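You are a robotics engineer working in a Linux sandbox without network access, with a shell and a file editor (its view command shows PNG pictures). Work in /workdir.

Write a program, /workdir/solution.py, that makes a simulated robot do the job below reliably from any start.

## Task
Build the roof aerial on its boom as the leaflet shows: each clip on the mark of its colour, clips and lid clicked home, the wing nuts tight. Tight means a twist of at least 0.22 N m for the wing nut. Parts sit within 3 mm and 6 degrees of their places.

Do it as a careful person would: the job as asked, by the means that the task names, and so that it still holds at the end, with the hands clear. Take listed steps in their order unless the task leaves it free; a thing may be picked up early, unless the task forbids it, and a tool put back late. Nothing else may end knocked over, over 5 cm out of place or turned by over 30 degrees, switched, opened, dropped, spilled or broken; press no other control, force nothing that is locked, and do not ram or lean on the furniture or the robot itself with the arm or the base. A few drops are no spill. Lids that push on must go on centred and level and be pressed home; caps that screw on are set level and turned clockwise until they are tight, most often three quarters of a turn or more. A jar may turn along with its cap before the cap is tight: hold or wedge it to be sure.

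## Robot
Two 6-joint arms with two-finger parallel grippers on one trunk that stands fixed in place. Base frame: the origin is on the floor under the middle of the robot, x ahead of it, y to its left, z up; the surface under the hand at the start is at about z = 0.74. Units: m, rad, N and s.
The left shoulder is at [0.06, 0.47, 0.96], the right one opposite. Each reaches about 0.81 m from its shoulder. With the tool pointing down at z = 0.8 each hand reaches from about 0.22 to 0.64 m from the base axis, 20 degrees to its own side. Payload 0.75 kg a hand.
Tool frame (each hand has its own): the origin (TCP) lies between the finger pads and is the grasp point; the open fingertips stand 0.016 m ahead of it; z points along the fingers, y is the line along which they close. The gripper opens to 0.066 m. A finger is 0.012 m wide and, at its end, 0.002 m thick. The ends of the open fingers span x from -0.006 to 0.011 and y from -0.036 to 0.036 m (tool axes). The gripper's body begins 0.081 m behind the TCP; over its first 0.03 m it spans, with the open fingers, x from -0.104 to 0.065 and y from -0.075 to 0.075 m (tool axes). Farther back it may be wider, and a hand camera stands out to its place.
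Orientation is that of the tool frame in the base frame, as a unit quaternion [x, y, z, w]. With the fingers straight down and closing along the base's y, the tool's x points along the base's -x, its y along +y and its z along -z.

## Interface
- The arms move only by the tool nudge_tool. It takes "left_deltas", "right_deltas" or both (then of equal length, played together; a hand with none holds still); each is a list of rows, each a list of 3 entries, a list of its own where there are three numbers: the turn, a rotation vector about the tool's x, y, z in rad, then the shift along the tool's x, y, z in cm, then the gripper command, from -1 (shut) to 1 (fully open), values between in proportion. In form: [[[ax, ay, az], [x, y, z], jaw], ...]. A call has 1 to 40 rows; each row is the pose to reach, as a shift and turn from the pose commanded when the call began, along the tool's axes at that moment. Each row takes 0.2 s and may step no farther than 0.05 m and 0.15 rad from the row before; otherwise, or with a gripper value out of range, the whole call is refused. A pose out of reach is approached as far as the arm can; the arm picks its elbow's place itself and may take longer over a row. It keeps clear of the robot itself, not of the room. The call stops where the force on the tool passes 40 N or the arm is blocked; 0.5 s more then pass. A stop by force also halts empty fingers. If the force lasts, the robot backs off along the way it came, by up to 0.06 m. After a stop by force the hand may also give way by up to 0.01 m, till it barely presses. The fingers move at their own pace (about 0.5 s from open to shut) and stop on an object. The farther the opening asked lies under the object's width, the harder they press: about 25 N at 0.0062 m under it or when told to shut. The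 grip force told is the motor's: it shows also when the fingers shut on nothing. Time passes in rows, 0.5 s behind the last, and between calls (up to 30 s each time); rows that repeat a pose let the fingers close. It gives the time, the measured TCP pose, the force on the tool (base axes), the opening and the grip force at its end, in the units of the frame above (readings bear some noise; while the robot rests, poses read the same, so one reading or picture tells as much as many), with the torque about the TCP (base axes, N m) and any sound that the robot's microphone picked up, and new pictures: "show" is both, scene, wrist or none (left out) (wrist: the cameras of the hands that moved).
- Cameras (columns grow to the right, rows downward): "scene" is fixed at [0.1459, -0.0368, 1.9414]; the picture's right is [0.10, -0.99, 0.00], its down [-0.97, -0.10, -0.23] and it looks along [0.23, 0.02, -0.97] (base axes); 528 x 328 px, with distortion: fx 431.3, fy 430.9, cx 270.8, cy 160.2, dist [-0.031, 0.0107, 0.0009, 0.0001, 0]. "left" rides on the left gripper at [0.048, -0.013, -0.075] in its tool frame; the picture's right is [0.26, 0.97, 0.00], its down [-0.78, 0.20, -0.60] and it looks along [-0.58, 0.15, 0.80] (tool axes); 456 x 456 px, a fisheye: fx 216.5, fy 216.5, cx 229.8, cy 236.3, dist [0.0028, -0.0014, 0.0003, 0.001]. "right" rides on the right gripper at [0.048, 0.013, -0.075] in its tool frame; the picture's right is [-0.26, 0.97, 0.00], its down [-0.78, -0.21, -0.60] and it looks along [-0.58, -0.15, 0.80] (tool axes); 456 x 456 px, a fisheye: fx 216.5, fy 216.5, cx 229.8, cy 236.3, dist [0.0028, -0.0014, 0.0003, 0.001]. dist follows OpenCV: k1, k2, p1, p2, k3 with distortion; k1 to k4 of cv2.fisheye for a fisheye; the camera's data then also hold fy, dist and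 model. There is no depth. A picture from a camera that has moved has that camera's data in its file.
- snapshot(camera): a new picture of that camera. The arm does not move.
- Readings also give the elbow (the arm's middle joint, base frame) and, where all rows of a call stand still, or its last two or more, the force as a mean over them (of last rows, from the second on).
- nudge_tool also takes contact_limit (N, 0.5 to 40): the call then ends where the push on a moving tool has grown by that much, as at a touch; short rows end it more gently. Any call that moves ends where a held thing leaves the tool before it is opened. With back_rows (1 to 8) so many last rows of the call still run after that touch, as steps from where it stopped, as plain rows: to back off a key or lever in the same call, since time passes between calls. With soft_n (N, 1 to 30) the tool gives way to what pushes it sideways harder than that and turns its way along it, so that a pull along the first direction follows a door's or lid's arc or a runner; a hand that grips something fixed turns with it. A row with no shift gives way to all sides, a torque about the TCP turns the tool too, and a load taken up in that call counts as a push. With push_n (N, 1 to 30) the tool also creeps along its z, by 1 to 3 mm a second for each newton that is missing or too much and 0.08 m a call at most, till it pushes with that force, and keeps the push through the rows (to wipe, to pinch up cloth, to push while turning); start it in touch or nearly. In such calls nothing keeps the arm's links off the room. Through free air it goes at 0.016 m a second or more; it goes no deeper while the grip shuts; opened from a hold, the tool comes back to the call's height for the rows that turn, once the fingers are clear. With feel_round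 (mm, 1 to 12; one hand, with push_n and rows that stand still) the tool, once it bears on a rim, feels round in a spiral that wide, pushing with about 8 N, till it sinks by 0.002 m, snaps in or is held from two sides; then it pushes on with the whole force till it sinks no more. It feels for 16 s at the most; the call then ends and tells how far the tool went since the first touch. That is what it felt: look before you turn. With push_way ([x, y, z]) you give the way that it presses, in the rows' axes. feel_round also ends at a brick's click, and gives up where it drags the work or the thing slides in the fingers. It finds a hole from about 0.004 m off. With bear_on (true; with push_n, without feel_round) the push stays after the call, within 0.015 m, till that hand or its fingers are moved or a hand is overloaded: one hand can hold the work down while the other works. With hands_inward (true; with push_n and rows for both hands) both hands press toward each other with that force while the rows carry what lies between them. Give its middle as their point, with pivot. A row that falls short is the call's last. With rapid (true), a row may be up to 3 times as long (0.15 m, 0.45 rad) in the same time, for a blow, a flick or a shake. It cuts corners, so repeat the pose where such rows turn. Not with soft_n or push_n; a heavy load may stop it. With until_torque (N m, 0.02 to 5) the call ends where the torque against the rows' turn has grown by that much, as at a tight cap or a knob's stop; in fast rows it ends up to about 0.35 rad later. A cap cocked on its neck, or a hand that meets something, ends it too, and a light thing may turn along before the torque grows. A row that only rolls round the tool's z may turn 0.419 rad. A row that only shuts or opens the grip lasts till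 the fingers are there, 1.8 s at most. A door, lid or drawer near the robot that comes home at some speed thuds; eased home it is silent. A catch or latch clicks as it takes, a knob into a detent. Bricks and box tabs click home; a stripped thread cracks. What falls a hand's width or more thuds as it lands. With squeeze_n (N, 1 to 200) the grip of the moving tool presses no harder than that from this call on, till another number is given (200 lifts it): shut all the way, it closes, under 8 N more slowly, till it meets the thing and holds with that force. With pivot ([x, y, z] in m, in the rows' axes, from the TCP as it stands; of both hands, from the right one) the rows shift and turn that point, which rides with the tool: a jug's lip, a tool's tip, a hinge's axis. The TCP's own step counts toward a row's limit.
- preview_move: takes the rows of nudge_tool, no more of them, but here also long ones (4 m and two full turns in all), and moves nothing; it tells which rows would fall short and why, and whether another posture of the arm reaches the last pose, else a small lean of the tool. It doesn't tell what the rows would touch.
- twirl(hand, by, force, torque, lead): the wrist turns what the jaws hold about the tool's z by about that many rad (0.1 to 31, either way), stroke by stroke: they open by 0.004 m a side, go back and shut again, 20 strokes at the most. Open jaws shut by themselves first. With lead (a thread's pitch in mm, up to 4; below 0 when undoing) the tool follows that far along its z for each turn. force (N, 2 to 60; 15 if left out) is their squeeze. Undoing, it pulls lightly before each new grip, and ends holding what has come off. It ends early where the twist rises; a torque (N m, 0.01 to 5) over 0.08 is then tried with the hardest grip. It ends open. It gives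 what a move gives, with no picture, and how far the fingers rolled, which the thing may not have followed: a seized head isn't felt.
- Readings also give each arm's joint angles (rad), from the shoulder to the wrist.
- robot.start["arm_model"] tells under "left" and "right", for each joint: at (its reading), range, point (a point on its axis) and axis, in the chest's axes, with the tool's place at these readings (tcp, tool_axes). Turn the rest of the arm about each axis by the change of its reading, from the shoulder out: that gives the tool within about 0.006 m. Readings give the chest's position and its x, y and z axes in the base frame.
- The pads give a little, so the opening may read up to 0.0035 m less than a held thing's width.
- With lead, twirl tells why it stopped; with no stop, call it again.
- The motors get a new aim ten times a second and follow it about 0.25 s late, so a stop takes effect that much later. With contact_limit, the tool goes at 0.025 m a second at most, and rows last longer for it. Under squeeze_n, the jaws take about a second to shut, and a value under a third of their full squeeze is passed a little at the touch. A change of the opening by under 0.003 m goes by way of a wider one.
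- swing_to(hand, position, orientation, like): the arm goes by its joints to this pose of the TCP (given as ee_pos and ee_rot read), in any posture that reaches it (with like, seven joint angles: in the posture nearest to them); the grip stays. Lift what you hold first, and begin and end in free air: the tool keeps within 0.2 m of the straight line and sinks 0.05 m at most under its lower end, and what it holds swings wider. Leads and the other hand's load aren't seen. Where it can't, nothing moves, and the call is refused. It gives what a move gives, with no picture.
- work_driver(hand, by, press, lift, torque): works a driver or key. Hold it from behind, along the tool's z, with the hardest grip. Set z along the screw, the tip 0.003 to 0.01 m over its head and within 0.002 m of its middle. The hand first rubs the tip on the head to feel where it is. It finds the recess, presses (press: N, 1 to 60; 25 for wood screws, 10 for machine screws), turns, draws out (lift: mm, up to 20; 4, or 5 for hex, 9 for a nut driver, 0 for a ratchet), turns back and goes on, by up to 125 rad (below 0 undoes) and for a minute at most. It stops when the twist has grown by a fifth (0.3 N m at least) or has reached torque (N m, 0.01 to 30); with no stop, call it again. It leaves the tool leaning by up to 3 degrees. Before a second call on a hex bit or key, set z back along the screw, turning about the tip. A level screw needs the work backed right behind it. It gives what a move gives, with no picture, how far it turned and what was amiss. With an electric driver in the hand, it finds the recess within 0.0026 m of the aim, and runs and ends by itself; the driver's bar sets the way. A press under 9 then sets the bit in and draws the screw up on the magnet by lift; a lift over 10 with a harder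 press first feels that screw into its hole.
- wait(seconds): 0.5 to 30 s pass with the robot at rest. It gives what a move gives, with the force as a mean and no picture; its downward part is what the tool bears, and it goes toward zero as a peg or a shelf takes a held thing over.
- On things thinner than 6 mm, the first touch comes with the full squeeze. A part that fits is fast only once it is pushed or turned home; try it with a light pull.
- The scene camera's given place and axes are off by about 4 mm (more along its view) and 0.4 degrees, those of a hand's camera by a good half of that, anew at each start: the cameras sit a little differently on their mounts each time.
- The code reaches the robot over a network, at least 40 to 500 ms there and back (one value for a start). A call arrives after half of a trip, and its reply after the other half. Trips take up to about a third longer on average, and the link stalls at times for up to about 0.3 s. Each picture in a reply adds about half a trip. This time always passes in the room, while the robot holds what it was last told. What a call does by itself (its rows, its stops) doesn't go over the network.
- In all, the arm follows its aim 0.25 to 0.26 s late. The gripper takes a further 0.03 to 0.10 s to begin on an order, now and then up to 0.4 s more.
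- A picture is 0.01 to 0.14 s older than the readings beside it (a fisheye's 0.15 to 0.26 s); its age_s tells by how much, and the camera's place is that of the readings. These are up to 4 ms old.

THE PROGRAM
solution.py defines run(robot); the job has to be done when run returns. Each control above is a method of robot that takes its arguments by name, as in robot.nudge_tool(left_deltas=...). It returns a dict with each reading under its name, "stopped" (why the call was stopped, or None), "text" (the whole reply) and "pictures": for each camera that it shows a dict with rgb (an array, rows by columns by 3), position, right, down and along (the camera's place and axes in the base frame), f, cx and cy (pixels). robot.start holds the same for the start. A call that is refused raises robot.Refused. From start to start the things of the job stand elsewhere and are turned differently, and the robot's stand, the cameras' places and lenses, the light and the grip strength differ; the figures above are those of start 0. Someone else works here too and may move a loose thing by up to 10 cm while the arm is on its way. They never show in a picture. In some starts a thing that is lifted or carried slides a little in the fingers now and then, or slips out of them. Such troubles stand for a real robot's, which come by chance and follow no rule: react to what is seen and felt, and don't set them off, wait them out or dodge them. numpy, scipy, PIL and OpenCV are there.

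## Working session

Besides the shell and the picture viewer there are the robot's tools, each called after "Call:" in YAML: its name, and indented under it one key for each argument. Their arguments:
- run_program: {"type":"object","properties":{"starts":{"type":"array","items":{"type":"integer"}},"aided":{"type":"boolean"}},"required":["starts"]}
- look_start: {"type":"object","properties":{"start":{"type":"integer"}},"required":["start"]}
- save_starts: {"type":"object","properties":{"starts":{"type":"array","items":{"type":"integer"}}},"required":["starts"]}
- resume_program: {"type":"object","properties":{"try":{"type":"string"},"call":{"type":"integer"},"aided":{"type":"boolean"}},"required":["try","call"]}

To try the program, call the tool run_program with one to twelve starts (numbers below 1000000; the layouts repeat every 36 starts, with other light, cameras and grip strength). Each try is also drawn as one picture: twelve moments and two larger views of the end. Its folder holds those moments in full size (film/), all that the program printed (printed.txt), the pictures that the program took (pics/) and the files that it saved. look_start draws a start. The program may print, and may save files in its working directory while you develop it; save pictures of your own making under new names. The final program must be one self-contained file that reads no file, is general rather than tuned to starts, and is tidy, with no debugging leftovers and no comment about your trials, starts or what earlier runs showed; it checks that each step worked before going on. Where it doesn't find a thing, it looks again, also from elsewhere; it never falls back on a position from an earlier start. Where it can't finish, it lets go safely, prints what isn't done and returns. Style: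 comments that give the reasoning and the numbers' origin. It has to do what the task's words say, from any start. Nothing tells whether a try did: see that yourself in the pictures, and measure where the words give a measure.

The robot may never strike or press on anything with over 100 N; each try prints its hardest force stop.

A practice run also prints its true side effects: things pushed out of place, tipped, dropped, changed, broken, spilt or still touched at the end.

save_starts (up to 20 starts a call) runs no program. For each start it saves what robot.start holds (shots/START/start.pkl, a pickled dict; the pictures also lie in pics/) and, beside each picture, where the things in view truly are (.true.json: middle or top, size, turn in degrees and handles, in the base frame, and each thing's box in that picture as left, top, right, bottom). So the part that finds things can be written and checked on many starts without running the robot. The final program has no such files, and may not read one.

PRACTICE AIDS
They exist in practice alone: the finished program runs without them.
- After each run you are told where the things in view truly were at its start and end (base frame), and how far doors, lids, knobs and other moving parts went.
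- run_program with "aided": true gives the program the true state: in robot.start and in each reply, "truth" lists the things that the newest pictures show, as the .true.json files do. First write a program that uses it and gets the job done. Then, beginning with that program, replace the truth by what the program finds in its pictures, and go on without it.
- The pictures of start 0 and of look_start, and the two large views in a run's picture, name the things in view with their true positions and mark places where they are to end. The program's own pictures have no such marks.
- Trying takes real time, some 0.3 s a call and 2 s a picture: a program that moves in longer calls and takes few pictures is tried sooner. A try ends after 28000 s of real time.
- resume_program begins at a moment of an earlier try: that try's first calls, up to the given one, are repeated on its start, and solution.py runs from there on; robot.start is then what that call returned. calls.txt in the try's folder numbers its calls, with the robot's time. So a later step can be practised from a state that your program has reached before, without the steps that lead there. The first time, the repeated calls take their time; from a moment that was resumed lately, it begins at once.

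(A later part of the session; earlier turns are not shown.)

```bash
cd /workdir && cat src/55_parts.py src/60_plan.py
```

```text
# ---------------------------------------------------------------- grips and seats

# The hand's pose in the part's frame, the part's width there, the grip's cost (1 is as
# much as setting the part down once more), and whether it will do to seat the part.
Grip = collections.namedtuple('Grip', 'pose width cost firm')
FROM_ABOVE, ALL_ROUND, ASKEW = range(-50, 51, 10), range(-180, 180, 10), (-16, -8, 8, 16)
FINGER_ROOM = 8 * MM
BACKED = pose((0, 0, -20 * MM))


def grips(middles, turns, width, cost=0.0, rolls=(0,), pitches=FROM_ABOVE, pads=(2, 0, 10)):
    """Grips (mm, degrees) that close along the turned y axis, leaning about x and y.

    The point between the pads, given in the tool's frame, goes to a middle on the part,
    or to its twin half a turn round.
    """
    middles = sorted({(s * x, s * y, z) for x, y, z in middles for s in SIDES})
    made = []
    for middle, turn, flip, roll, pitch in itertools.product(
            np.array(middles) * MM, *map(np.radians, (turns, (0, 180), rolls, pitches))):
        # The pads' lowest corner reaches equally far past the middle however they are pitched.
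        rise = (6 * abs(np.cos(pitch)) + 7 * abs(np.sin(pitch)) - 6) * MM * np.sign(np.cos(pitch))
        hand = (pose(middle, (0, 0, turn + flip)) @ pose(turn=(roll, 0, 0))
                @ pose((0, 0, rise), (0, pitch, 0)) @ FINGERS_DOWN @ pose(np.multiply(pads, -MM)))
        made.append(Grip(hand, width * MM, cost + 1 + hand[2, 2], firm=not cost))
    return made


class Part(Thing):
    """A loose thing with its grips, and its seat on the boom.

    The seat is (y, z) in the boom's drawing; from the hover height over it (mm) the part
    just clears the boom and the studs.
    """

    def __init__(self, belief, name, solids, seat, hover, fixing, all_grips):
        super().__init__(belief, name, solids)
        self.hover, self.fixing, self.fitted = hover * MM, fixing, False
        turns = np.arange(0, 360, 30 if fixing == 'thread' else 180) * DEGREE
        self.seats = np.array([pose(np.r_[0, seat] * MM, (0, 0, turn)) for turn in turns])
        self.middle = self.skin.mean(0) * (0, 0, 1)
        # Its skin thinned to the outermost point in every 5 mm, for the many checks of room.
        outermost = self.skin[np.argsort(-norm((self.skin - self.middle) / self.shape.high, 1, 1))]
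        self.cloud = outermost[np.unique(outermost // (5 * MM), axis=0, return_index=True)[1]]
        self.grips = sorted(filter(self.admits, all_grips), key=lambda grip: grip.cost)

    def admits(self, grip):
        """Whether the part itself stays out of the wedges of the open fingers."""
        x, y, z = apply(inv(grip.pose), self.cloud).T
        back, out = 16 * MM - z, abs(y) - grip.width / 2
        in_finger = ((back > 0) & (abs(x - 3 * MM) < 5 * MM + 0.33 * back)
                     & (out > 1.5 * MM) & (out < FINGER_ROOM / 2 + 2 * MM + 0.42 * back))
        return not (in_finger | (back > 0.09)).any()

    def leaning(self, axis, degrees):
        """Its pose on the table when it leans so far about its x (0) or y (1) axis."""
        turned = pose(turn=np.eye(3)[axis] * degrees * DEGREE) @ pose(-self.middle)
        return raised(turned, -apply(turned, self.shape.starts)[:, 2].min())

    def tips_to(self, axis, degrees):
        """The lean at which it comes to rest when let go at this one."""
        lowest = min((degrees, degrees - 5, degrees + 5),
                     key=lambda angle: apply(self.leaning(axis, angle), self.middle)[2])
        return degrees if lowest == degrees else self.tips_to(axis, lowest)

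    def rests(self):
        """The ways it may lie after a fall; standing on end is too unlikely."""
        angles = {(axis, self.tips_to(axis, degrees))
                  for axis in (0, 1) for degrees in range(5, 180, 10)}
        rests = [self.leaning(*lean) for lean in sorted(angles) if lean not in ((1, 0), (1, 180))]
        return [rest for rest in rests if apply(rest, self.middle)[2] < 22 * MM]

    def leans(self):
        """Costs and poses in which to let it go, cheapest those that soonest get it upright."""
        leans = [(0, UPRIGHT)]
        for axis, side, degrees in itertools.product((0, 1), SIDES, range(10, 121, 10)):
            rest = self.tips_to(axis, degrees + 5)
            leans.append((rest / 30 + abs(degrees - rest) / 25, self.leaning(axis, side * degrees)))
        return sorted(leans, key=lambda lean: lean[0])

    def slipping(self, millimetres, degrees):
        """Standard deviations for sliding and turning on the table, however it lies."""
        up = abs(self.pose[2, :3])
        return doubt(millimetres * (1.02 - up), degrees * (0.02 + up))

    def lay(self, place):
        self.put(None, place, np.zeros(6))
        self.loosen(self.slipping(4, 6))


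def leaflet_steps(belief):
    """The parts, step by step; within a step the order is free.

    The grips that have a cost only serve to move a part, or to right one that has fallen.
    """
    part = functools.partial(Part, belief)
    by_legs = grips([(0, 0, 3), (0, 7, 3)], [90], 28.8, 0.6, pitches=ALL_ROUND)
    by_rod = grips([(23, 0, 20), (36, 0, 20), (55, 0, 20)], [0], 8, 0.5,
                   ALL_ROUND, range(-30, 31, 10), pads=(2, 0, 12.5))
    directors = [part(colour + ' director', director_solids(colour), (MARKS[colour], 36), 16,
                      'click', grips([(0, 0, 23)], [0], 16) + by_rod) for colour in COLOURS]
    dipole = part('dipole', dipole_solids(), (MARKS['black'], 36), 16, 'click',
                  grips([(0, 0, 26)], [0], 40) + grips([(0, 0, 28)], [0], 42, 1.5, ASKEW) + by_legs
                  + grips([(0, 0, 29.5)], [90], 50, 0.2, pitches=ALL_ROUND))
    lid = part('lid', lid_solids(), (MARKS['black'], 66), 10, 'click',
               grips([(0, 0, 13.5)], [0], 40) + grips([(0, 0, 13.5)], [90], 50)
               + grips([(0, 0, 22)], range(0, 180, 15), 9, 0.7)
               + grips([(15, 0, 10.5)], [0], 40, 0.8, pitches=ALL_ROUND)
               + grips([(0, 10, 10.5)], [90], 50, 0.8, pitches=ALL_ROUND))
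    saddle = part('saddle', saddle_solids(), (222, 48), 31, None,
                  grips([(0, 0, 7.5)], [90], 32) + grips([(0, 30, 12)], [90], 32, 0.4)
                  + grips([(0, 46, 8)], [90], 32, 0.8, pitches=ALL_ROUND)
                  + grips([(0, 0, 11.5), (0, 30, 11.5), (0, 46, 11.5)], [90], 33, 1.5, ASKEW)
                  + grips([(10, 30, 8), (-10, 30, 8)], [90], 16, 0.8, rolls=(90, -90)))
    reflector = part('reflector', reflector_solids(), (122, 36), 22, None,
                     grips([(0, 0, 20.5)], [0], 26) + grips([(35, 0, 20.5)], [0], 26, 0.7) + by_legs
                     + grips([(0, 0, 18.5), (35, 0, 18.5)], [0], 28, 1.5, ASKEW)
                     + grips([(30, 7, 19.5), (-30, 7, 19.5)], [0], 3, 0.8, rolls=(90, -90)))
    strap = part('strap', strap_solids(), (222, 64), 15, None,
                 grips([(0, 0, 11)], [90], 26) + grips([(0, 30, 6.2)], [90], 26, 1)
                 + grips([(0, 46, 1.5)], [90], 26, 1, pitches=ALL_ROUND)
                 + grips([(0, 0, 11)], [90], 27, 1.5, ASKEW)
                 + grips([(7, 0, 13.5)], [90], 3, 1, rolls=(90, -90)))
    # A nut is screwed by two of its hub's eight flats, with the wrist in line with it.
    flats = [67.5, 112.5]
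    on_nut = (grips([(0, 0, 9)], flats, 14, pitches=[0], pads=(0.5, 0, 10))
              + grips([(0, 0, 9)], flats, 14, 0.2) + grips([(0, 0, 9)], [90], 15, 0.4)
              + grips([(0, 0, 10)], flats + [90], 14.5, 1, ASKEW)
              + grips([(0, 0, 15), (3, 0, 14)], [0], 33, 0.3, pitches=ALL_ROUND)
              + grips([(0, 0, 11)], range(-45, 46, 5), 31, 1.5, pitches=range(-55, 56, 5)))
    nuts = [part(f'wing nut {i}', nut_solids(), seat, 13, 'thread', on_nut)
            for i, seat in enumerate([(122, 57), (180, 67), (264, 67)], 1)]
    return [directors, [dipole], [lid], [saddle, reflector], [strap], nuts]


# ---------------------------------------------------------------- room to move

# Joint limits (rad) a little inside the true ones, and off the stretched elbow and wrist.
LOWEST = np.array([-2.0, -1.0, 0.45, -2.4, 0.22, -2.9])
HIGHEST = np.array([2.0, 1.205, 2.6, 2.4, 2.0, 2.9])
EASE = np.array([0.1, 0.075, 0.25, 0.8, 0.2, 0.15])


def strain(angles):
    """0 for an easy posture, rising to 1 at a joint's limit, and infinite beyond."""
    slack = (np.minimum(angles - LOWEST, HIGHEST - angles) / EASE).min(-1)
    return np.where(slack >= 0, np.maximum(1 - slack, 0) + 0.03 * abs(angles[..., 5]), np.inf)


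def cage(solid, counts):
    """Points on the skin of a solid that is lofted between two rectangles."""
    low, high, _ = solid
    shares = np.mgrid[tuple(slice(0, 1, count * 1j) for count in counts)].reshape(3, -1).T
    u, v, w = shares[(shares % 1 == 0).any(1)].T[..., None]
    corners = low + w[..., None] * (high - low)
    return corners[:, 0] + u * (corners[:, 1] - corners[:, 0]) + v * (corners[:, 3] - corners[:, 0])


@functools.cache
def finger_points(opening):
    sections = (-3, 8.5, 0, 2, 16), (-26, 26, 5, 26, -42), (-21, 21, 5, 28, -76)
    return np.vstack([cage(solid, (4, 3, levels)) for solid, levels
                      in zip(finger_solids(opening, sections, 'finger'), (10, 3) * 2)])


# The fingers' rail, the brackets on both sides of it, and the wrist. They fill the spans
# that the task gives; their shape is as the other hand's camera shows it.
BODY_POINTS = np.vstack([cage(box(*span, 'body'), counts) for span, counts in (
    ((-22, 22, -75, 75, -115, -78), (3, 9, 3)), ((36, 65, -26, 26, -110, -76), (3, 4, 3)),
    ((-118, -36, -26, 26, -158, -99), (5, 4, 4)), ((-38, 38, -38, 38, -245, -140), (3, 3, 4)))])


class Terrain:
    """Height maps of the table, with some things left out or as if they were fitted."""

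    def __init__(self, room, without=(), fitted=()):
        kit = np.zeros_like(room.standing)
        placed = [(thing, thing.pose) for thing in room.things() if thing not in without]
        for thing, place in placed + [(part, room.boom.pose @ part.seats[0]) for part in fitted]:
            skin = apply(place, thing.skin)
            np.maximum.at(kit, cells(skin), np.float32(skin[:, 2] - TABLE))
        # A lying part can pass under the boom and under all that is fitted to it.
        self.low = np.maximum(room.standing, kit * (kit < 45 * MM))
        self.tall = np.max([room.standing, room.overhanging, kit], axis=0)
        self.roofs, self.bench = widened(self.tall * (self.tall > self.low), 4 * MM), room.bench
        self.by_margin = {}

    def padded(self, margin):
        if margin not in self.by_margin:
            tall = widened(self.tall, margin)
            self.by_margin[margin] = np.where(tall > 0, tall + margin, max(margin - 6 * MM, 0))
        return self.by_margin[margin]

    def covers(self, points):
        return (points[:, 2] - TABLE < self.roofs[cells(points)] - 25 * MM).any()

    def hits(self, poses, points, margin):
        """For each pose, whether any of the points that it carries is within the margin."""
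        moved = points @ poses[:, :3, :3].transpose(0, 2, 1) + poses[:, None, :3, 3]
        return (moved[..., 2] - TABLE < self.padded(margin)[cells(moved)]).any(1)

    def hits_hand(self, poses, opening, margin):
        # The body's points lie farther apart, so they get more margin.
        return (self.hits(poses, finger_points(round(opening, 3)), margin)
                | self.hits(poses, BODY_POINTS, min(4 * margin, margin + 8 * MM)))

    def route(self, arm, target):
        """Joint waypoints to a pose: up and back from both ends as far as needs be."""
        def toll(first, second):
            way = np.linspace(first, second, int(norm((first - second) * SWEEP) / 0.012) + 2)
            poses = np.array([arm.hand.pose_at(angles) for angles in way])
            # What slips out of the fingers should fall on the table, not beside it.
            cost = len(way) + 5 * bool(arm.held) * np.sum(~self.bench[cells(poses[:, :3, 3])])
            for margin, price in ((0, 1000), (4 * MM, 100), (16 * MM, 10)):
                hit = self.hits_hand(poses, max(arm.opening, arm.asked_opening), margin)
                if arm.held:
                    hit |= self.hits(poses @ arm.held.local, arm.held.cloud, margin)
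                cost += price * hit.sum()
            return cost

        def gates(end):
            place = arm.hand.pose_at(end)
            options = [arm.hand.angles_for(pose((-back, 0, up)) @ place)
                       for back in (0, 0.04, 0.1, 0.2) for up in (0, 0.03, 0.07, 0.12) if back or up]
            options += [end - (0, up, 0, 0, 0, 0) for up in (0.1, 0.2, 0.35)]
            return [(0, end)] + [(toll(end, gate), gate) for gate in options
                                 if np.isfinite(strain(gate))]

        goal = arm.hand.angles_for(target)
        if np.isnan(goal).any():
            raise Setback('out of reach')
        least, best = np.inf, None
        pairs = itertools.product(gates(arm.angles), gates(goal))
        for (leave, first), (enter, second) in sorted(pairs, key=lambda p: p[0][0] + p[1][0]):
            if leave + enter < least and (cost := leave + toll(first, second) + enter) < least:
                least, best = cost, [first, second, goal]
        return best


# About how far a radian of each joint sweeps the hand or what it holds.
SWEEP = np.array([0.6, 0.6, 0.4, 0.2, 0.2, 0.15])


# ---------------------------------------------------------------- planning a part's way

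Take = collections.namedtuple('Take', 'cost arm grip way_out')
Drop = collections.namedtuple('Drop', 'cost place seat')
NO_TAKE, NO_DROP = Take(np.inf, None, None, None), Drop(np.inf, None, None)


class Planner:
    """Chooses the hand and the grip for a part, and where that grip can bring it."""

    def __init__(self, room, arms, part, without=(), fitted=()):
        self.room, self.arms, self.part = room, arms, part
        self.terrain = Terrain(room, (part, *without), fitted)

    def effort(self, arm, grip, places):
        """The cost of holding the part at each of these places; infinite where it can't be."""
        poses = places @ grip.pose
        costs = np.maximum(*(strain(arm.hand.rough_angles(raised(poses, up))) for up in (0, 0.045)))
        for margin, price in ((0, np.inf), (2 * MM, 2), (6 * MM, 0.5)):
            left = np.flatnonzero(np.isfinite(costs))
            if len(left):
                hit = self.terrain.hits_hand(poses[left], grip.width + FINGER_ROOM, margin)
                costs[left[hit]] += price
        return costs

    def ways_out(self):
        """Paths that slide the part to where it can be lifted, the shortest first."""
        here, cloud = self.part.pose, self.part.cloud
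        if self.part.carrier or not self.terrain.covers(apply(here, cloud)):
            return [here[None]]
        middle, ways = pose(here[:3, 3]), []
        for turn, heading in itertools.product((0, 0.6, -0.6), np.arange(24) * np.pi / 12):
            for length in np.arange(0.02, 0.2, 0.01):
                step = np.array([length * np.cos(heading), length * np.sin(heading), 0, 0, 0, turn])
                end = nudged(middle, step * (1 - 6 * MM / length)) @ inv(middle) @ here
                if not self.terrain.covers(apply(end, cloud)):
                    way = np.array([raised(nudged(middle, share * step) @ inv(middle) @ here, 2 * MM)
                                    for share in np.linspace(0, 1, int(length / 0.008) + 2)])
                    swept = np.vstack([apply(place, cloud) for place in way[1:]])
                    if (swept[:, 2] - TABLE > self.terrain.low[cells(swept)]).all():
                        ways.append((length + 0.1 * abs(turn), np.concatenate([[here], way])))
                    break
        return [way for _, way in sorted(ways, key=lambda pair: pair[0])[:10]]

    def takes(self, grip):
        """How each hand can get the part free with this grip."""
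        hand = self.part.pose @ grip.pose
        for arm in self.arms:
            if hand[2, 2] < -0.4 and np.isfinite(self.effort(arm, grip, self.part.pose[None])):
                # Shutting fingers would catch the end of a rod that lies between them.
                cost = grip.cost + 4 * any(self.terrain.hits(hand[None], finger_points(gap), 2 * MM)
                                           for gap in np.arange(0, grip.width, 12 * MM))
                ways = [Take(cost + self.effort(arm, grip, way).max() + 0.08 * (len(way) - 1),
                             arm, grip, way[1:]) for way in self.ways_out]
                yield min(ways, key=lambda take: take.cost, default=NO_TAKE)

    def best_take(self, onward=lambda arm, grip: 0):
        best = NO_TAKE
        for grip in itertools.takewhile(lambda grip: grip.cost < best.cost, self.part.grips):
            for take in self.takes(grip):
                if take.cost < best.cost and (cost := take.cost + onward(take.arm, grip)) < best.cost:
                    best = take._replace(cost=cost)
        return best

    def to_seat(self, arm, grip):
        if not grip.firm:
            return NO_DROP
        places = self.room.boom.pose @ self.part.seats
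        # A leaning hand sees less of the seat, and pushes less truly.
        costs = self.effort(arm, grip, places) + 6 * (1 + grip.pose[2, 2])
        return Drop(costs.min(), places[costs.argmin()], self.part.seats[costs.argmin()])

    def spots(self):
        """Bare places for the part, and the cost from each to the seat in one or two grips."""
        free = self.room.bench & (widened(self.terrain.tall, 12 * MM) == 0)
        middles = GRID[::8, ::8][free[::8, ::8]]
        places = []
        for turn in np.arange(12) * np.pi / 12:
            shadow = apply(about_z(turn), self.part.cloud)[:, :2]
            places += [pose((x, y, TABLE), (0, 0, turn + flip)) for flip in (0, np.pi)
                       for x, y in middles[free[cells(middles[:, None] + shadow)].all(1)]]
        places = np.random.default_rng(0).permutation(places)[:600].reshape(-1, 4, 4)
        holds = [(arm, grip) for arm in self.arms for grip in self.part.grips if grip.cost < 0.5]
        costs = np.array([grip.cost + self.effort(arm, grip, places) for arm, grip in holds])
        seating = np.array([[self.to_seat(arm, grip).cost] for arm, grip in holds])
        relay = (costs + (costs + seating).min(0)).min(1, keepdims=True, initial=np.inf) + 1
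        return places, (costs + np.minimum(seating, relay)).min(0)

    def to_table(self, arm, grip):
        """The best bare place, with the part as near to upright as the table lets the hand go."""
        spots, onward = self.spots
        costs = 1 + onward + 0.3 * norm(spots[:, :2, 3] - self.part.pose[:2, 3], axis=1)
        hand = np.vstack([finger_points(round(grip.width + FINGER_ROOM, 3)), BODY_POINTS])
        for cost, lean in self.part.leans:
            fall = max(0.1 * MM - apply(lean @ grip.pose, hand)[:, 2].min(), 0)
            if fall < 5 * MM:
                places = spots @ raised(lean, fall)
                totals = cost + costs + fall / (5 * MM) + self.effort(arm, grip, places)
                if np.isfinite(totals).any():
                    return Drop(totals.min(), places[totals.argmin()], None)
        return NO_DROP

    def onward(self, arm, grip):
        """The seat if the grip serves well there, else the better of seat and table."""
        direct = self.to_seat(arm, grip)
        if direct.cost < 1:
            return direct
        return min(direct, self.to_table(arm, grip), key=lambda drop: drop.cost)
```

```bash
cd /workdir && cat src/50_room.py dev/trace.py dev/res.py dev/xb.py dev/mk.sh dev/logwrap.py
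```

```text
# ---------------------------------------------------------------- the table and its things

CELL = 2 * MM
GRID = np.moveaxis(np.mgrid[0.15:0.95:CELL, -0.85:0.95:CELL], 0, -1)
UPRIGHT = np.eye(4)
PROPPED_UP = doubt(3, 8)
TRUNK_FRONT, TRUNK_HEIGHT = 0.195, 0.17


def cells(points):
    """Index into maps of the table; points beyond it get its border."""
    index = np.rint((points[..., :2] - GRID[0, 0]) / CELL).astype(int)
    return tuple(np.moveaxis(np.clip(index, 0, np.array(GRID.shape[:2]) - 1), -1, 0))


def widened(image, by):
    size = 2 * round(by / CELL) + 1
    return cv2.dilate(np.float32(image), cv2.getStructuringElement(cv2.MORPH_ELLIPSE, (size, size)))


class Thing(Frame):
    def __init__(self, belief, name, solids):
        super().__init__(belief)
        self.name, self.shape = name, Shape(solids)
        self.found = False
        sides = [pose(turn=np.radians(turn)) for turn in
                 ((0, 0, 0), (180, 0, 0), (90, 0, 0), (-90, 0, 0), (0, 90, 0), (0, -90, 0))]
        self.skin = np.vstack([apply(inv(side), self.top_view(side)[0]) for side in sides])

    @property
    def surface(self):
        return apply(self.pose, self.skin)

    def top_view(self, lean):
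        """Points 1.3 mm apart on its upper side when it lies so, and their paints."""
        corners = apply(lean, self.shape.starts)
        low, high, eye = corners.min(0) + 0.1 * MM, corners.max(0), np.array([0, 0, 50])
        rays = np.mgrid[low[0]:high[0]:1.3 * MM, low[1]:high[1]:1.3 * MM, 0:1].reshape(3, -1).T
        rays -= eye
        ranges, paints, _ = cast([(self.shape, pose(-eye) @ lean)], rays)
        hit = np.isfinite(ranges)
        return eye + rays[hit] * ranges[hit, None], paints[hit]


def stencils(top, paints):
    """A mask for each paint of a top view, and one for the ring of table around it."""
    half = int(norm(top[:, :2], axis=1).max() / CELL) + 8
    index = np.rint(top[:, :2] / CELL).astype(int) + half
    masks = {paint: np.zeros((2 * half + 1,) * 2, np.float32) for paint in set(paints)}
    for paint, mask in masks.items():
        mask[tuple(index[paints == paint].T)] = 1
    whole = sum(masks.values()) > 0
    masks['table'] = widened(whole, 12 * MM) - widened(whole, 6 * MM)
    return {paint: mask / mask.sum() for paint, mask in masks.items()}


def camera_pose(view):
    return view.arm.hand.pose_at(view.angles) @ view.arm.camera.local


def sightings(view, points):
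    """The pixels of a map of points, and their worth: slanting looks smear and hide things."""
    camera = np.float32(camera_pose(view))
    rays = np.float32(points) - camera[:3, 3]
    pixels = view.project(rays @ camera[:3, :3])
    steepness = rays[..., 2] ** 2 / (rays ** 2 @ np.ones(3, np.float32))
    return pixels, sample(view.unhidden, pixels) * steepness ** 6


def best_views(views, place):
    return sorted(views, key=lambda view: -sightings(view, [[place[:3, 3]]])[1].item())


def plan_view(views, paint, height, ground=GRID, masks=None):
    """How much the level at this height looks like the paint, seen from above."""
    total, weights = np.zeros(ground.shape[:2], np.float32), 1e-3
    level = np.insert(ground, 2, TABLE + height, -1)
    for view in views:
        pixels, weight = sightings(view, level)
        if masks:
            weight *= sample(masks[view], pixels)
        total, weights = total + weight * sample(view.likeness(paint), pixels), weights + weight
    return total / weights


class Room:
    """The things on the table, as far as the pictures have shown them."""

    def __init__(self, belief, parts):
        self.belief, self.parts = belief, parts
        self.boom = Thing(belief, 'boom', boom_solids() + cradle_solids())
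        self.bench = np.zeros(GRID.shape[:2], bool)
        self.standing = np.zeros(GRID.shape[:2], np.float32)
        self.overhanging = np.float32(GRID[..., 0] < TRUNK_FRONT) * TRUNK_HEIGHT

    def things(self, but=None):
        return [thing for thing in [self.boom] + self.parts if thing.found and thing is not but]

    def taken(self, margin, but=None):
        """A map of the cells that the known things cover."""
        covered = np.zeros(GRID.shape[:2])
        for thing in self.things(but):
            covered[cells(thing.surface)] = 1
        return widened(covered, margin) > 0

    def fit(self, view, thing, moved_by=0):
        """Fits a thing to a view, and gives how the fit hangs on the belief."""
        camera = view.arm.camera
        view.arm.hand.read(view.angles)
        seen_from = inv(camera.pose)
        slopes = adjoint(inv(thing.pose)) @ (thing.slopes() - camera.slopes())
        others = [(other.shape, seen_from @ other.pose) for other in self.things(but=thing)]
        others.append((view.fingers, inv(camera.local)))
        # It searches wider than the filter believes, lest one bad fit lock out good ones.
        spread = 2 * self.belief.spread(slopes) + np.diag((2 * FIT_FLOOR) ** 2 + moved_by ** 2)
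        return Fit(view, thing.shape, seen_from @ thing.pose, spread, others), slopes

    def observe(self, view, things, leeways=()):
        """Learns from where a view shows these things, and gives their fits."""
        fits = {}
        for thing in things:
            fits[thing], slopes = self.fit(view, thing)
            moved_by = np.zeros(6)
            for leeway in leeways:
                # A thing is taken to have moved only if that explains the picture clearly better.
                wider, _ = self.fit(view, thing, leeway)
                if wider.good and wider.score > (fits[thing].score + 0.1) * fits[thing].good:
                    fits[thing], moved_by = wider, leeway
            if fits[thing].good:
                thing.loosen(moved_by)
                self.belief.learn(slopes, fits[thing])
        view.arm.hand.read(view.arm.angles)
        return fits

    def observe_fingers(self, arm, views):
        """The fingers' outline tells how the camera truly sits on the hand."""
        slopes = adjoint(inv(arm.hand.pose)) @ (arm.hand.slopes() - arm.camera.slopes())

        def fit_fingers(view):
            ends = Shape(finger_solids(view.opening, FINGER_ENDS, 'black'))
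            roots = Shape(finger_solids(view.opening, FINGER_COVER[1:], 'finger'))
            guess = inv(arm.camera.local)
            return Fit(view, ends, guess, 2 * self.belief.spread(slopes), [(roots, guess)])

        # The clearest view goes first, as it narrows the search in the others.
        own = [view for view in views if view.arm is arm]
        for view in sorted(own, key=lambda view: -fit_fingers(view).support)[:4]:
            if (fit := fit_fingers(view)).good:
                self.belief.learn(slopes, fit)

    def likely_places(self, thing, views, leans, count, ground=GRID, slack=0):
        """Scores and poses on the table whose top view looks like the thing, the best first."""
        free = np.float32(~self.taken(4 * MM, but=thing)[cells(ground)])
        furniture = np.dstack([GRID, TABLE + self.standing])[self.standing > 0]
        known = np.vstack([furniture] + [other.surface for other in self.things(but=thing)])
        looks_like = functools.partial(plan_view, views, ground=ground, masks={
            view: view.past(apply(inv(camera_pose(view)), known)) for view in views})
        best, chosen, tried = np.zeros(free.shape), np.zeros(free.shape, int), []
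        for lean in leans:
            top, paints = thing.top_view(lean)
            plans = {paint: looks_like(paint, top[paints == paint, 2].mean())
                     for paint in PAINTS.keys() & set(paints)}
            plans = {paint: widened(free * plan, slack) for paint, plan in plans.items()}
            table = np.maximum(looks_like('table', top[:, 2].mean()), 1 - free)
            # An upright part looks the same after half a turn.
            circle = 180 if abs(lean[2, 2]) > 0.99 and thing is not self.boom else 360
            for turn in map(about_z, np.arange(0, circle, 5) * DEGREE):
                masks = stencils(apply(turn, top), paints)
                shares = [np.maximum(cv2.filter2D(plan, -1, masks[paint] - masks['table']), 0.02)
                          for paint, plan in plans.items()]
                score = np.prod(shares, axis=0) ** (1 / len(shares))
                score *= cv2.filter2D(table, -1, masks['table'])
                chosen[score > best] = len(tried)
                tried.append(turn @ lean)
                best = np.maximum(best, score)
        best[widened(self.standing, 10 * MM)[cells(ground)] > 0] = 0
        places = []
        while best.max() > 0.04 and len(places) < count:
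            cell = np.unravel_index(best.argmax(), best.shape)
            places.append((best[cell], pose((*ground[cell], TABLE)) @ tried[chosen[cell]]))
            best[norm(ground - ground[cell], axis=-1) < 0.025] = 0
        return places

    def find_boom(self, views):
        """Finds the boom in single views, for only through it do the views come to agree."""
        boom, middle = self.boom, GRID[50:300, 200:700]
        guesses = [guess for view in views if abs(camera_pose(view)[1, 3]) < 0.22
                   for guess in self.likely_places(boom, [view], [UPRIGHT], 1, middle, 8 * MM)]
        for _, place in sorted(guesses, key=lambda guess: -guess[0]):
            boom.put(None, place, doubt((20, 20, 0.1), (0.05, 0.05, 4)))
            nearest = sorted(views, key=lambda view: apart(camera_pose(view), place))
            boom.found = sum(self.observe(view, [boom])[boom].good for view in nearest) >= 4
            if boom.found:
                break
        return boom.found

    def find(self, part, views, guesses, leeways=()):
        """Takes the guess whose edges fit the views best, if two views bear it out."""
        def merit(place):
            part.lay(place)
            fits = [self.fit(view, part, sum(leeways))[0] for view in best_views(views, place)[:3]]
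            # Nine falls in ten end upright and hardly any upside down, so that counts too.
            return sum(fit.support + fit.contrast / 2 for fit in fits) + 0.3 * place[2, 2]

        part.found = False
        if guesses:
            place = max((place for _, place in guesses), key=merit)
            part.lay(place)
            # Real parts score 1.1 and more, look-alikes 0.9 at the most.
            part.found = sum(self.observe(view, [part], leeways)[part].score > 1
                             for view in best_views(views, place)[:4]) >= 2
        for view in views:
            view.arm.hand.read(view.arm.angles)
        return part.found

    def chart(self, views):
        """Maps the heights of all that is neither bare table nor part of the kit."""
        kit = np.vstack([thing.surface for thing in self.things()])
        beyond = np.maximum(kit[:, :2].min(0) - GRID, GRID - kit[:, :2].max(0))
        # Floor and walls may look like the table, so only the kit's own span is trusted.
        self.bench = (beyond < 0).all(-1)
        covered = (plan_view(views, 'table', 0) < 0.45) & ~self.taken(8 * MM)
        covered &= GRID[..., 0] > kit[:, 0].min()
        _, regions = cv2.connectedComponents(np.uint8(widened(covered, 4 * MM) == 0))
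        bare = widened(regions == np.bincount(regions[self.bench])[1:].argmax() + 1, 4 * MM)
        # What is under 5 cm wide is but the smear of a part.
        covered = cv2.morphologyEx(1 - bare, cv2.MORPH_OPEN, np.ones((25, 25))) > 0
        # A leaflet hides all behind it; it leans back by 20 degrees and is 0.28 m high.
        leaflets = np.logical_and.accumulate(covered[::-1])[::-1]
        slopes = np.minimum(leaflets.cumsum(0) * CELL / np.tan(20 * DEGREE), 0.29)
        # The rest is taken as high as the label feeder, whose narrower label juts 4 cm forward.
        boxes = 0.078 * (covered & ~leaflets)
        self.standing = np.float32(np.where(beyond[..., 1] > 0.13, 0.5, slopes + boxes))
        labels = cv2.erode(np.roll(np.float32(boxes), -round(0.04 / CELL), 0), np.ones((1, 7)))
        self.overhanging = np.maximum(self.overhanging, labels)




# ---- dev only: trace
TR = []
def say(*a):
    if 'LOG' not in globals(): return
    TR.append('%d ' % (BASE + len(LOG.log) - 1) + ' '.join(str(x) for x in a))
    if type(LOG.r).__name__ == 'Replay': print(TR[-1])
    else: open('trace.txt', 'a').write(TR[-1] + '\n')
BASE = 0
def truly(job, th):
    if 'LOG' not in globals(): return
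    T = LOG.log[-1][2].get('truth') or []
    c = apply(th.pose, (th.shape.low + th.shape.high) / 2)
    t = min((t for t in T if t['name'].endswith(th.name.rstrip(' 123'))), key=lambda t: norm(t['centre'] - c), default=None)
    b = next((t for t in LOG.truth if 'boom' in t['name']), None)
    if not t or not b: return ''
    e = apply(inv(job.room.boom.pose), c); r = apply(inv(true_pose(b)), np.array(t['centre']))
    return 'true %s %s/%s err %s %.0f/%.0f' % ((r * 1e3).round(), t['yaw'], t['tilt'], (e - r) * 1e3, (np.arctan2(th.pose[1, 0], th.pose[0, 0]) / DEGREE - t['yaw']) % 180 - 90, np.arccos(min(1, th.pose[2, 2])) / DEGREE)
def wrap(cls, name, before=None, after=None):
    f = getattr(cls, name)
    def g(*a, **k):
        if before: before(*a, **k)
        try: r = f(*a, **k)
        except (Setback, DeadEnd) as e:
            if name in ('move', 'build', 'regrip'): say('!!!', name, e)
            raise
        if after: after(r, *a, **k)
        return r
    setattr(cls, name, g)
FITS = {}
def save(j, *a):
    if type(LOG.r).__name__ == 'Replay': return
    def plain(f): return dict(carrier=f.carrier and ('boom' if f.carrier is j.room.boom else 'hand'), anchor=f.anchor, found=f.found, fitted=getattr(f, 'fitted', 0))
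    pickle.dump(dict(values=j.room.belief.values, cov=j.room.belief.covariance, things=[plain(t) for t in [j.room.boom] + j.room.parts], arm=j.arms.index(j.arm),
        maps=zlib.compress(pickle.dumps((j.room.bench, j.room.standing, j.room.overhanging))), arms=[({k: getattr(a, k) for k in ('angles', 'ways', 'asked_opening', 'opening', 'wood_hues')}, a.camera.anchor) for a in j.arms]), open('state%d.pk' % (BASE + len(LOG.log) - 1), 'wb'))
def load(j, S):
    j.room.belief.values, j.room.belief.covariance = S['values'], S['cov']; j.arm = j.arms[S['arm']]
    j.room.bench, j.room.standing, j.room.overhanging = pickle.loads(zlib.decompress(S['maps']))
    for t, d in zip([j.room.boom] + j.room.parts, S['things']): t.__dict__.update(d); t.carrier = d['carrier'] and j.room.boom
    for a, (d, c) in zip(j.arms, S['arms']): a.__dict__.update(d); a.camera.anchor = c; a.hand.angles = a.angles
import zlib
wrap(Room, "observe", after=lambda r, *a, **k: FITS.update(r))
wrap(Room, 'find', after=lambda r, room, th, v, *x: (not r or len(v) < 16) and say('find', th.name, r, len(v), th.pose[:3, 3] * 1e3, 'tilt %.0f' % np.degrees(np.arccos(min(1, th.pose[2, 2])))))
wrap(Job, 'seek', before=lambda j, p: say('seek', p.name), after=lambda r, j, p: say('  sought', truly(j, p)))
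wrap(Job, 'free_hand', before=lambda j: say('free_hand', j.arm.held and j.arm.held.name))
wrap(Arm, 'roll', after=lambda r, a, ang, *x, **k: ang > 0 and say('  roll %.2f w%.1f at %.2f tz %.2f Fz %.0f z %.1f' % (ang, a.opening * 1e3, a.rolled, a.torque[2], a.force[2], a.hand.pose[2, 3] * 1e3)))
wrap(Job, 'next_move', before=save)
wrap(Job, 'build')
wrap(Job, 'regrip')
wrap(Job, 'move', before=lambda j, p, t, c: say('== t%.0f' % LOG.last('clock'), p.name, t.arm.name, 'tilt %.0f w%.0f firm %d slide %d cost %.1f' % (np.degrees(np.arccos(-t.grip.pose[2, 2])), t.grip.width * 1e3, t.grip.firm, len(t.way_out), t.cost), 'seat' if c.seat is not None else 'table %s lean %.0f' % (c.place[:2, 3] * 1e3, np.degrees(np.arccos(min(1, c.place[2, 2]))))))
wrap(Job, 'look', after=lambda r, j, p, d: say('  look' if r else '  BADLOOK', 'held' if j.arm.held else 'free', 'w%.1f' % (j.arm.opening * 1e3), 'boom %.2f part %.2f %.2f' % (FITS[j.room.boom].support, FITS[p].support, FITS[p].contrast), truly(j, p), 'off %s' % (np.array(j.off_seat(p)) / (MM, MM, DEGREE)) if j.off_seat(p)[0] < .02 else ''))
wrap(Arm, 'rub', before=lambda a, s: say('  rub', s * 1e3, 'z %.1f' % (a.hand.pose[2, 3] * 1e3), a.force), after=lambda r, a, s: say('  rubbed z %.1f' % (a.hand.pose[2, 3] * 1e3), a.force))
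wrap(Job, 'press', after=lambda r, j, p, s: say('  press', r, 'click', j.arm.clicked, 'Fz', [o[j.arm.name + '_contact_force'][2] for n, k, o in LOG.log[-6:] if n == 'nudge_tool'], np.array(j.off_seat(p)) / (MM, MM, DEGREE)))
wrap(Job, 'thumb', after=lambda r, j, p: say('  thumb', j.arm.clicked, [o[j.arm.name + '_contact_force'][2] for n, k, o in LOG.log[-10:-3]]))
wrap(Job, 'screw', after=lambda r, j, p: say('  tight', [o[j.arm.name + '_torque'][2] for n, k, o in LOG.log[-8:]]))
wrap(Arm, 'play', after=lambda r, a, *x, **k: (r or LOG.log[-1][2].get('heard')) and say('  *', LOG.log[-1][2].get('heard'), (r or '')[:80]))


def resume(run, call, moves):
    global BASE
    BASE = call
    def survey(j):
        load(j, pickle.load(open(f'/workdir/runs/{run}/state{call}.pk', 'rb')))
    Job.survey = survey
    ts = Job.take_stock; n = itertools.count()
    Job.take_stock = lambda j: ts(j) if next(n) < moves else []
    init = Job.__init__
    def patched(j, robot):
        L = pickle.load(open(f'/workdir/runs/{run}/log.pkl', 'rb'))
        robot.start = dict(next(o for n, k, o in L[call::-1] if n == 'nudge_tool'), pictures=L[0][2]['pictures']); robot.log[0][2].setdefault('clock', 0)
        robot.truth += [next(t for n, k, o in L for t in o.get('truth') or [] if 'boom' in t['name'])] if L[0][2].get('truth') else []
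        init(j, robot)
    Job.__init__ = patched

resume('027_start58', 485, 5)
_insert = Job.insert
def insert(j, part, seat):
    arm = j.arm; arm.clicked = False
    j.travel(raised(j.room.boom.pose @ seat, part.hover + 15 * MM) @ inv(part.local))
    for x, y in ((2.2, 0), (0, 2.2), (-2.2, 0), (0, -2.2)):
        j.look_at_held()
        j.line_up(part, pose((x * MM, y * MM, 0)) @ seat); h = arm.hand.pose
        j.press(part, pose((x * MM / 3, y * MM / 3, 0)) @ seat)
        if part.fixing == 'thread': arm.roll(-.6, .3)
        arm.slide(raised(h, 5 * MM))
    _insert(j, part, seat)
Job.insert = insert
Job.screw = lambda j, n: 0
WALL=1500
#!/bin/bash
# mk.sh [experiment]: dev build with logging
cd /workdir; cat src/[0-9]*.py $(for f in "$@"; do echo dev/$f.py; done) dev/logwrap.py > solution.py; python3 -c "import ast;ast.parse(open('solution.py').read())"


# ---- dev only
import pickle, time, traceback
np.set_printoptions(suppress=True, precision=1, linewidth=200)
WALL = globals().get('WALL', 4200)
class Logged:
    def __init__(s, robot):
        s.r = robot; s.t0 = time.time(); s.start = robot.start; s.Refused = robot.Refused; s.log = [('start', {}, dict(robot.start))]; s.truth = list(robot.start.get('truth', []))
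    def last(s, key): return next(o[key] for _, _, o in s.log[::-1] if key in o)
    def __getattr__(s, name):
        def f(**kw):
            if time.time() - s.t0 > WALL: raise TimeoutError
            o = getattr(s.r, name)(**kw); s.log.append((name, kw, dict(o, pictures={c: {k: v for k, v in p.items() if k != 'rgb'} for c, p in (o.get('pictures') or {}).items()})))
            if o.get('pictures'):
                for t in o.get('truth', []):
                    c = [k for k, x in enumerate(s.truth) if x['name'] == t['name']]
                    d = [norm(np.subtract(s.truth[k]['centre'], t['centre'])) for k in c]
                    if not c or t['name'] == 'wing nut' and len(c) < 3 and min(d) > .01: s.truth.append(t)
                    else: s.truth[c[int(np.argmin(d))]] = t
            return o
        return f
def true_pose(t): return pose((t['centre'][0], t['centre'][1], TABLE if 'boom' in t['name'] else t['centre'][2] - t['size'][2] / 2), (0, 0, np.radians(t['yaw'] + 90)))
_run = run
def run(robot):
    global LOG
    LOG = Logged(robot); t0 = time.process_time(); w0 = time.time()
    try: _run(LOG)
    except Exception: print(traceback.format_exc()[-600:])
    finally:
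        if type(robot).__name__ != 'Replay': pickle.dump(LOG.log, open('log.pkl', 'wb'))
        print('calls', len(LOG.log), 'pics', sum(len(o.get('pictures') or ()) for _, _, o in LOG.log), 'cpu %.0f' % (time.process_time() - t0), 'wall %.0f' % (time.time() - w0), 'MB', __import__('resource').getrusage(0).ru_maxrss // 1000)
```

```bash
cd /workdir && ls runs | tail -8; grep -n "wing nut" runs/029_start58/trace.txt | head; sed -n '/wing nut/,$p' runs/029_start58/trace.txt | cut -c1-190 | head -70
```

```text
027_start56
027_start58
027_start60
027_start64
027_start66
027_start69
028_start58
029_start58
105:843 == t1572 wing nut 1 left tilt 0 w14 firm 1 slide 0 cost 0.5 seat
843 == t1572 wing nut 1 left tilt 0 w14 firm 1 slide 0 cost 0.5 seat
846   look free w21.9 boom 0.00 part 0.91 0.61 true [ 78. 211.  11.] -164.0/0 err [-1.7  0.8  0.3] -1/0 
853   look held w12.9 boom 0.00 part 0.95 0.45 true [ 75. 213.  44.] -164.0/1 err [ 0.4  0.3 -0.8] -0/1 
855   look held w12.9 boom 0.93 part 0.90 0.29 true [  1. 121.  97.] 150.0/1 err [-0.5  1.3  1.5] -1/2 off [ 0.5 30.6  1.9]
861   look held w12.9 boom 0.90 part 0.85 0.20 true [  3. 120.  80.] 151.0/2 err [-0.1  0.6  0. ] 0/2 off [ 2.8 12.1  1.7]
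864   look held w12.9 boom 0.93 part 0.86 0.20 true [  3. 121.  79.] 149.0/2 err [-0.9  0.9  1. ] 1/0 off [ 2.1 12.1  0.3]
867   rub [-1.4  0.4] z 821.7 [-2.1  2.7  8.8]
868   rubbed z 821.6 [ 2.  -0.8 10. ]
870   look held w12.9 boom 0.93 part 0.85 0.24 true [  3. 120.  76.] 149.0/2 err [-1.4  0.2  0.7] 1/1 off [2.5 8.8 0.6]
870   press False click False Fz [1.2, 4.0, 8.8, 10.0, 5.1] [2.5 8.8 0.6]
873   look held w12.9 boom 0.91 part 0.81 0.19 true [  2. 121.  84.] 150.0/2 err [-1.3  0.4  1.2] 1/1 off [ 0.9 17.3  0.6]
883   look held w12.9 boom 0.93 part 0.88 0.21 true [  2. 122.  79.] 149.0/3 err [-0.7  0.9  1.6] 1/1 off [ 1.5 12.7  0.5]
891   look held w12.9 boom 0.91 part 0.90 0.24 true [  1. 123.  79.] 149.0/3 err [-1.3  1.   0.8] 1/1 off [ 2.  11.9  0.6]
892   rub [-1.7 -0.3] z 825.3 [ 0.  -0.1  1.3]
893   rubbed z 822.4 [-0.6 -0.3  1.2]
897   look held w12.9 boom 0.89 part 0.92 0.36 true [  0. 122.  74.] 149.0/0 err [-0.6  0.7  1. ] 1/0 off [0.9 7.1 0.2]
897   press True click False Fz [1.3, 1.2, 5.8, 8.5, 8.8] [0.9 7.1 0.2]
900   BADLOOK held w13.4 boom 0.95 part 0.47 0.17 true [  0. 121.  77.] 118.0/1 err [-2.5  2.9 -1.3] 34/1 off [3.3 7.8 1. ]
910   BADLOOK held w13.3 boom 0.55 part 0.49 0.21 true [  0. 122.  84.] 115.0/2 err [-2.7  2.6 -2.8] 35/0 off [ 3.8 13.3  0.3]
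920   BADLOOK held w13.1 boom 0.63 part 0.42 0.17 true [  1. 121.  85.] 106.0/2 err [-3.   2.2 -5.7] 44/0 off [ 2.4 11.4  0.3]
930   BADLOOK held w12.9 boom 0.57 part 0.42 0.20 true [  1. 121.  87.] 105.0/2 err [-2.6  2.9 -5.9] 45/0 off [ 2.5 13.2  0.2]
932   rub [ 0.8 -1.4] z 825.5 [-2.1 25.7  4.3]
933   rubbed z 824.7 [-3.5 24.4  8.2]
935   BADLOOK held w13.1 boom 0.75 part 0.41 0.17 true [  1. 121.  86.] 103.0/2 err [-2.7  1.  -7.6] 47/1 off [ 1.6 10.5  0.6]
935   press False click False Fz [-0.8, 4.3, 8.2, 7.7] [ 1.6 10.5  0.6]
938   BADLOOK held w12.9 boom 0.58 part 0.44 0.13 true [ -1. 121.  86.] 105.0/3 err [-3.2 -0.1 -4.9] 46/0 off [ 4.4 13.2  0.1]
941   BADLOOK held w12.9 boom 0.72 part 0.47 0.11 true [  0. 121.  86.] 104.0/2 err [-0.  -1.3 -6.1] 46/0 off [ 2.3 12.   0.1]
943   rub [-2.9  4.5] z 825.0 [-4.3 18.8  8.5]
944   rubbed z 818.8 [ 2.2 14.5 -1.9]
949   BADLOOK held w12.9 boom 0.89 part 0.32 -0.04 true [ -3. 122.  74.] 103.0/4 err [ 4.5 -4.1 -4.5] 46/0 off [4.3 1.6 0.4]
949   press False click False Fz [-1.9, -0.9, 1.7, 8.0, 5.6] [4.3 1.6 0.4]
953   BADLOOK held w13.3 boom 0.53 part 0.26 0.00 true [ -2. 121.  88.] 104.0/5 err [-0.3 -7.3 -1.7] 46/1 off [ 8.7 18.4  0.6]
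963   BADLOOK held w12.9 boom 0.42 part 0.48 0.16 true [ -1. 122.  85.] 104.0/0 err [ -0.6   2.8 -10.3] 46/0 off [3.2 6.8 0.3]
973   BADLOOK held w12.9 boom 0.51 part 0.51 0.19 true [  0. 120.  89.] 104.0/3 err [  0.7   3.9 -12.4] 47/0 off [2.  8.7 0.2]
980   BADLOOK held w12.9 boom 0.37 part 0.43 0.18 true [  0. 121.  91.] 105.0/3 err [  0.6   1.5 -10.5] 46/0 off [ 0.9 12.6  0.5]
986   BADLOOK held w12.9 boom 0.73 part 0.41 0.16 true [  0. 122.  81.] 105.0/1 err [  0.7   0.  -11.4] 46/1 off [0.7 1.7 0.4]
986   press True click False Fz [1.5, 2.8, 9.0, 13.1, 7.7] [0.7 1.7 0.4]
991   look free w21.9 boom 0.67 part 0.69 0.16 true [ -2. 122.  82.] 104.0/4 err [  2.1  -0.9 -12.6] 45/2 off [1.1 1.5 1.9]
```

```bash
cd /workdir && for r in 49 56 58 60 64 69; do echo "--- $r"; sed -n '/wing nut.*seat/,$p' runs/027_start$r/trace.txt | grep -E "==|press|tight|!!!" | cut -c1-170; done
```

```text
--- 49
556 == t1061 wing nut 1 left tilt 0 w14 firm 1 slide 0 cost 0.5 seat
578   press True click False Fz [1.6, 6.2, 10.7, 9.3] [0.5 6.4 0.2]
722   tight [0.05, 0.22, 0.23, 0.32, 0.38, 0.45, 0.6, 0.22]
727 == t1300 wing nut 2 left tilt 0 w14 firm 1 slide 0 cost 0.5 seat
757   press True click False Fz [1.1, 1.6, 7.8, 14.5, 7.1] [0.9 5.1 0.4]
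885   tight [0.01, 0.0, 0.02, 0.43, 0.02, 0.34, 0.9, 0.43]
890 == t1531 wing nut 3 left tilt 0 w14 firm 1 slide 0 cost 0.6 seat
922   press False click False Fz [1.0, 2.8, 10.5, 6.7] [ 2.4 10.   0.4]
936   press False click False Fz [2.4, 7.0, 11.7, 9.5] [3.  8.3 4.6]
939 !!! move it has slid in the fingers
947 == t1610 wing nut 3 left tilt 0 w14 firm 1 slide 0 cost 0.5 seat
972   press True click False Fz [2.0, 6.1, 17.6, 14.9] [0.3 6.9 0.1]
1082   tight [0.02, 0.03, 0.03, -0.25, 0.12, 0.34, 0.55, 0.22]
--- 56
719 == t1281 wing nut 1 left tilt 0 w14 firm 1 slide 0 cost 0.5 seat
745   press True click False Fz [1.5, 3.7, 10.4, 17.0, 10.2] [0.6 5.1 0.4]
862   tight [0.06, 0.07, -0.2, 0.24, 0.34, 0.47, 0.56, 0.29]
867 == t1517 wing nut 2 left tilt 0 w14 firm 1 slide 0 cost 0.5 seat
902   press True click False Fz [1.7, 7.2, 11.3, 8.9] [0.3 6.  0.6]
1011   tight [0.05, 0.01, -0.22, 0.19, 0.45, 0.52, 0.57, 0.2]
1016 == t1754 wing nut 3 left tilt 20 w14 firm 0 slide 0 cost 1.9 table [566. 446.] lean 0
1040 == t1799 wing nut 3 left tilt 0 w14 firm 1 slide 0 cost 0.5 seat
1061   press True click False Fz [1.7, 4.7, 14.2, 17.8, 12.4] [0.6 5.5 2. ]
1169   tight [0.27, 0.11, 0.04, 0.07, 0.37, 0.5, 0.56, 0.36]
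--- 58
1065 == t1773 wing nut 1 left tilt 0 w14 firm 1 slide 0 cost 0.5 seat
1094   press False click False Fz [-1.9, 1.7, 1.6, 0.9] [1.  9.2 0.5]
1107   press True click False Fz [0.9, 1.3, 9.5, 18.9, 10.6] [0.7 6.4 0.4]
1242   tight [0.01, -0.01, 0.06, -0.22, 0.15, 0.41, 0.56, 0.15]
1247 == t2044 wing nut 2 left tilt 0 w14 firm 1 slide 0 cost 0.5 seat
1266   press True click False Fz [1.5, 6.4, 11.2, 16.1, 12.8] [0.8 5.3 0.4]
1392   tight [-0.02, 0.01, 0.11, 0.25, 0.3, 0.43, 0.53, 0.15]
1397 == t2275 wing nut 3 left tilt 0 w14 firm 1 slide 0 cost 0.6 seat
1422   press True click False Fz [1.6, 10.7, 16.0, 19.4, 16.0] [1.3 4.7 0.3]
1567   tight [0.03, -0.01, 0.1, -0.05, 0.31, 0.44, 0.74, 0.38]
--- 60
618 == t1137 wing nut 1 left tilt 0 w14 firm 1 slide 0 cost 0.5 seat
643   press True click False Fz [2.1, 6.8, 11.9, 9.5] [0.7 6.1 0.3]
769   tight [0.04, 0.02, 0.13, 0.26, 0.4, 0.45, 0.53, 0.2]
774 == t1373 wing nut 2 left tilt 10 w14 firm 0 slide 0 cost 1.7 table [550. 334.] lean 0
789 == t1401 wing nut 2 left tilt 0 w14 firm 1 slide 0 cost 0.5 seat
809   press True click False Fz [1.6, 7.9, 15.7, 19.5, 12.0] [1.2 5.2 2.6]
936   tight [0.11, 0.03, 0.15, 0.35, 0.39, 0.5, 0.56, 0.21]
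941 == t1631 wing nut 3 left tilt 10 w33 firm 0 slide 0 cost 1.9 table [598. 302.] lean 0
965 == t1671 wing nut 3 left tilt 0 w14 firm 1 slide 0 cost 0.5 seat
983   press False click False Fz [1.7, 9.5, 16.0, 10.6] [2.4 8.6 0.5]
995   press True click False Fz [1.6, 1.2, 8.7, 19.2, 9.9] [0.8 6.1 0.3]
1099   tight [-0.06, 0.02, 0.02, -0.25, 0.2, 0.45, 0.54, 0.17]
--- 64
554 == t1030 wing nut 1 left tilt 0 w14 firm 1 slide 0 cost 0.5 seat
574   press False click False Fz [1.5, 6.9, 14.1, 9.0] [1.9 7.7 1. ]
596   press True click False Fz [2.8, 1.4, 8.2, 15.9, 10.4] [0.8 5.8 0.3]
702   tight [0.0, 0.11, 0.28, 0.34, 0.4, 0.48, 0.53, 0.31]
707 == t1262 wing nut 2 left tilt 0 w14 firm 1 slide 0 cost 0.5 seat
725   press True click False Fz [1.7, 0.9, 6.9, 14.8, 11.7] [0.5 5.8 0.5]
837   tight [0.04, 0.02, 0.32, -0.11, 0.22, 0.42, 0.73, 0.41]
842 == t1473 wing nut 3 left tilt 20 w14 firm 0 slide 4 cost 2.7 table [294. -50.] lean 0
866 == t1516 wing nut 3 left tilt 0 w14 firm 1 slide 0 cost 0.5 seat
890   press True click False Fz [1.3, 6.5, 14.9, 10.2] [0.8 5.1 0.4]
991   tight [0.03, 0.12, 0.2, 0.31, 0.44, 0.49, 0.61, 0.3]
--- 69
579 == t1054 wing nut 1 left tilt 0 w14 firm 1 slide 0 cost 0.5 seat
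600   press True click False Fz [1.4, 9.9, 18.5, 13.4] [0.4 5.6 0.4]
723   tight [0.02, 0.03, -0.15, 0.3, 0.39, 0.46, 0.55, 0.25]
728 == t1303 wing nut 2 left tilt 10 w33 firm 0 slide 0 cost 1.9 table [566. 302.] lean 0
752 == t1351 wing nut 2 left tilt 0 w14 firm 1 slide 0 cost 0.5 seat
777   press True click False Fz [0.4, 13.3, 18.9, 10.5] [0.3 5.9 0.4]
903   tight [0.01, -0.15, 0.26, 0.25, 0.38, 0.45, 0.54, 0.13]
908 == t1602 wing nut 3 left tilt 10 w14 firm 0 slide 0 cost 1.8 table [614. 414.] lean 0
931 == t1641 wing nut 3 left tilt 0 w14 firm 1 slide 0 cost 0.5 seat
958   press True click False Fz [1.6, 6.7, 18.7, 8.9] [0.7 5.5 0.1]
1075   tight [0.02, 0.0, -0.29, 0.09, 0.35, 0.52, 0.61, 0.24]
```

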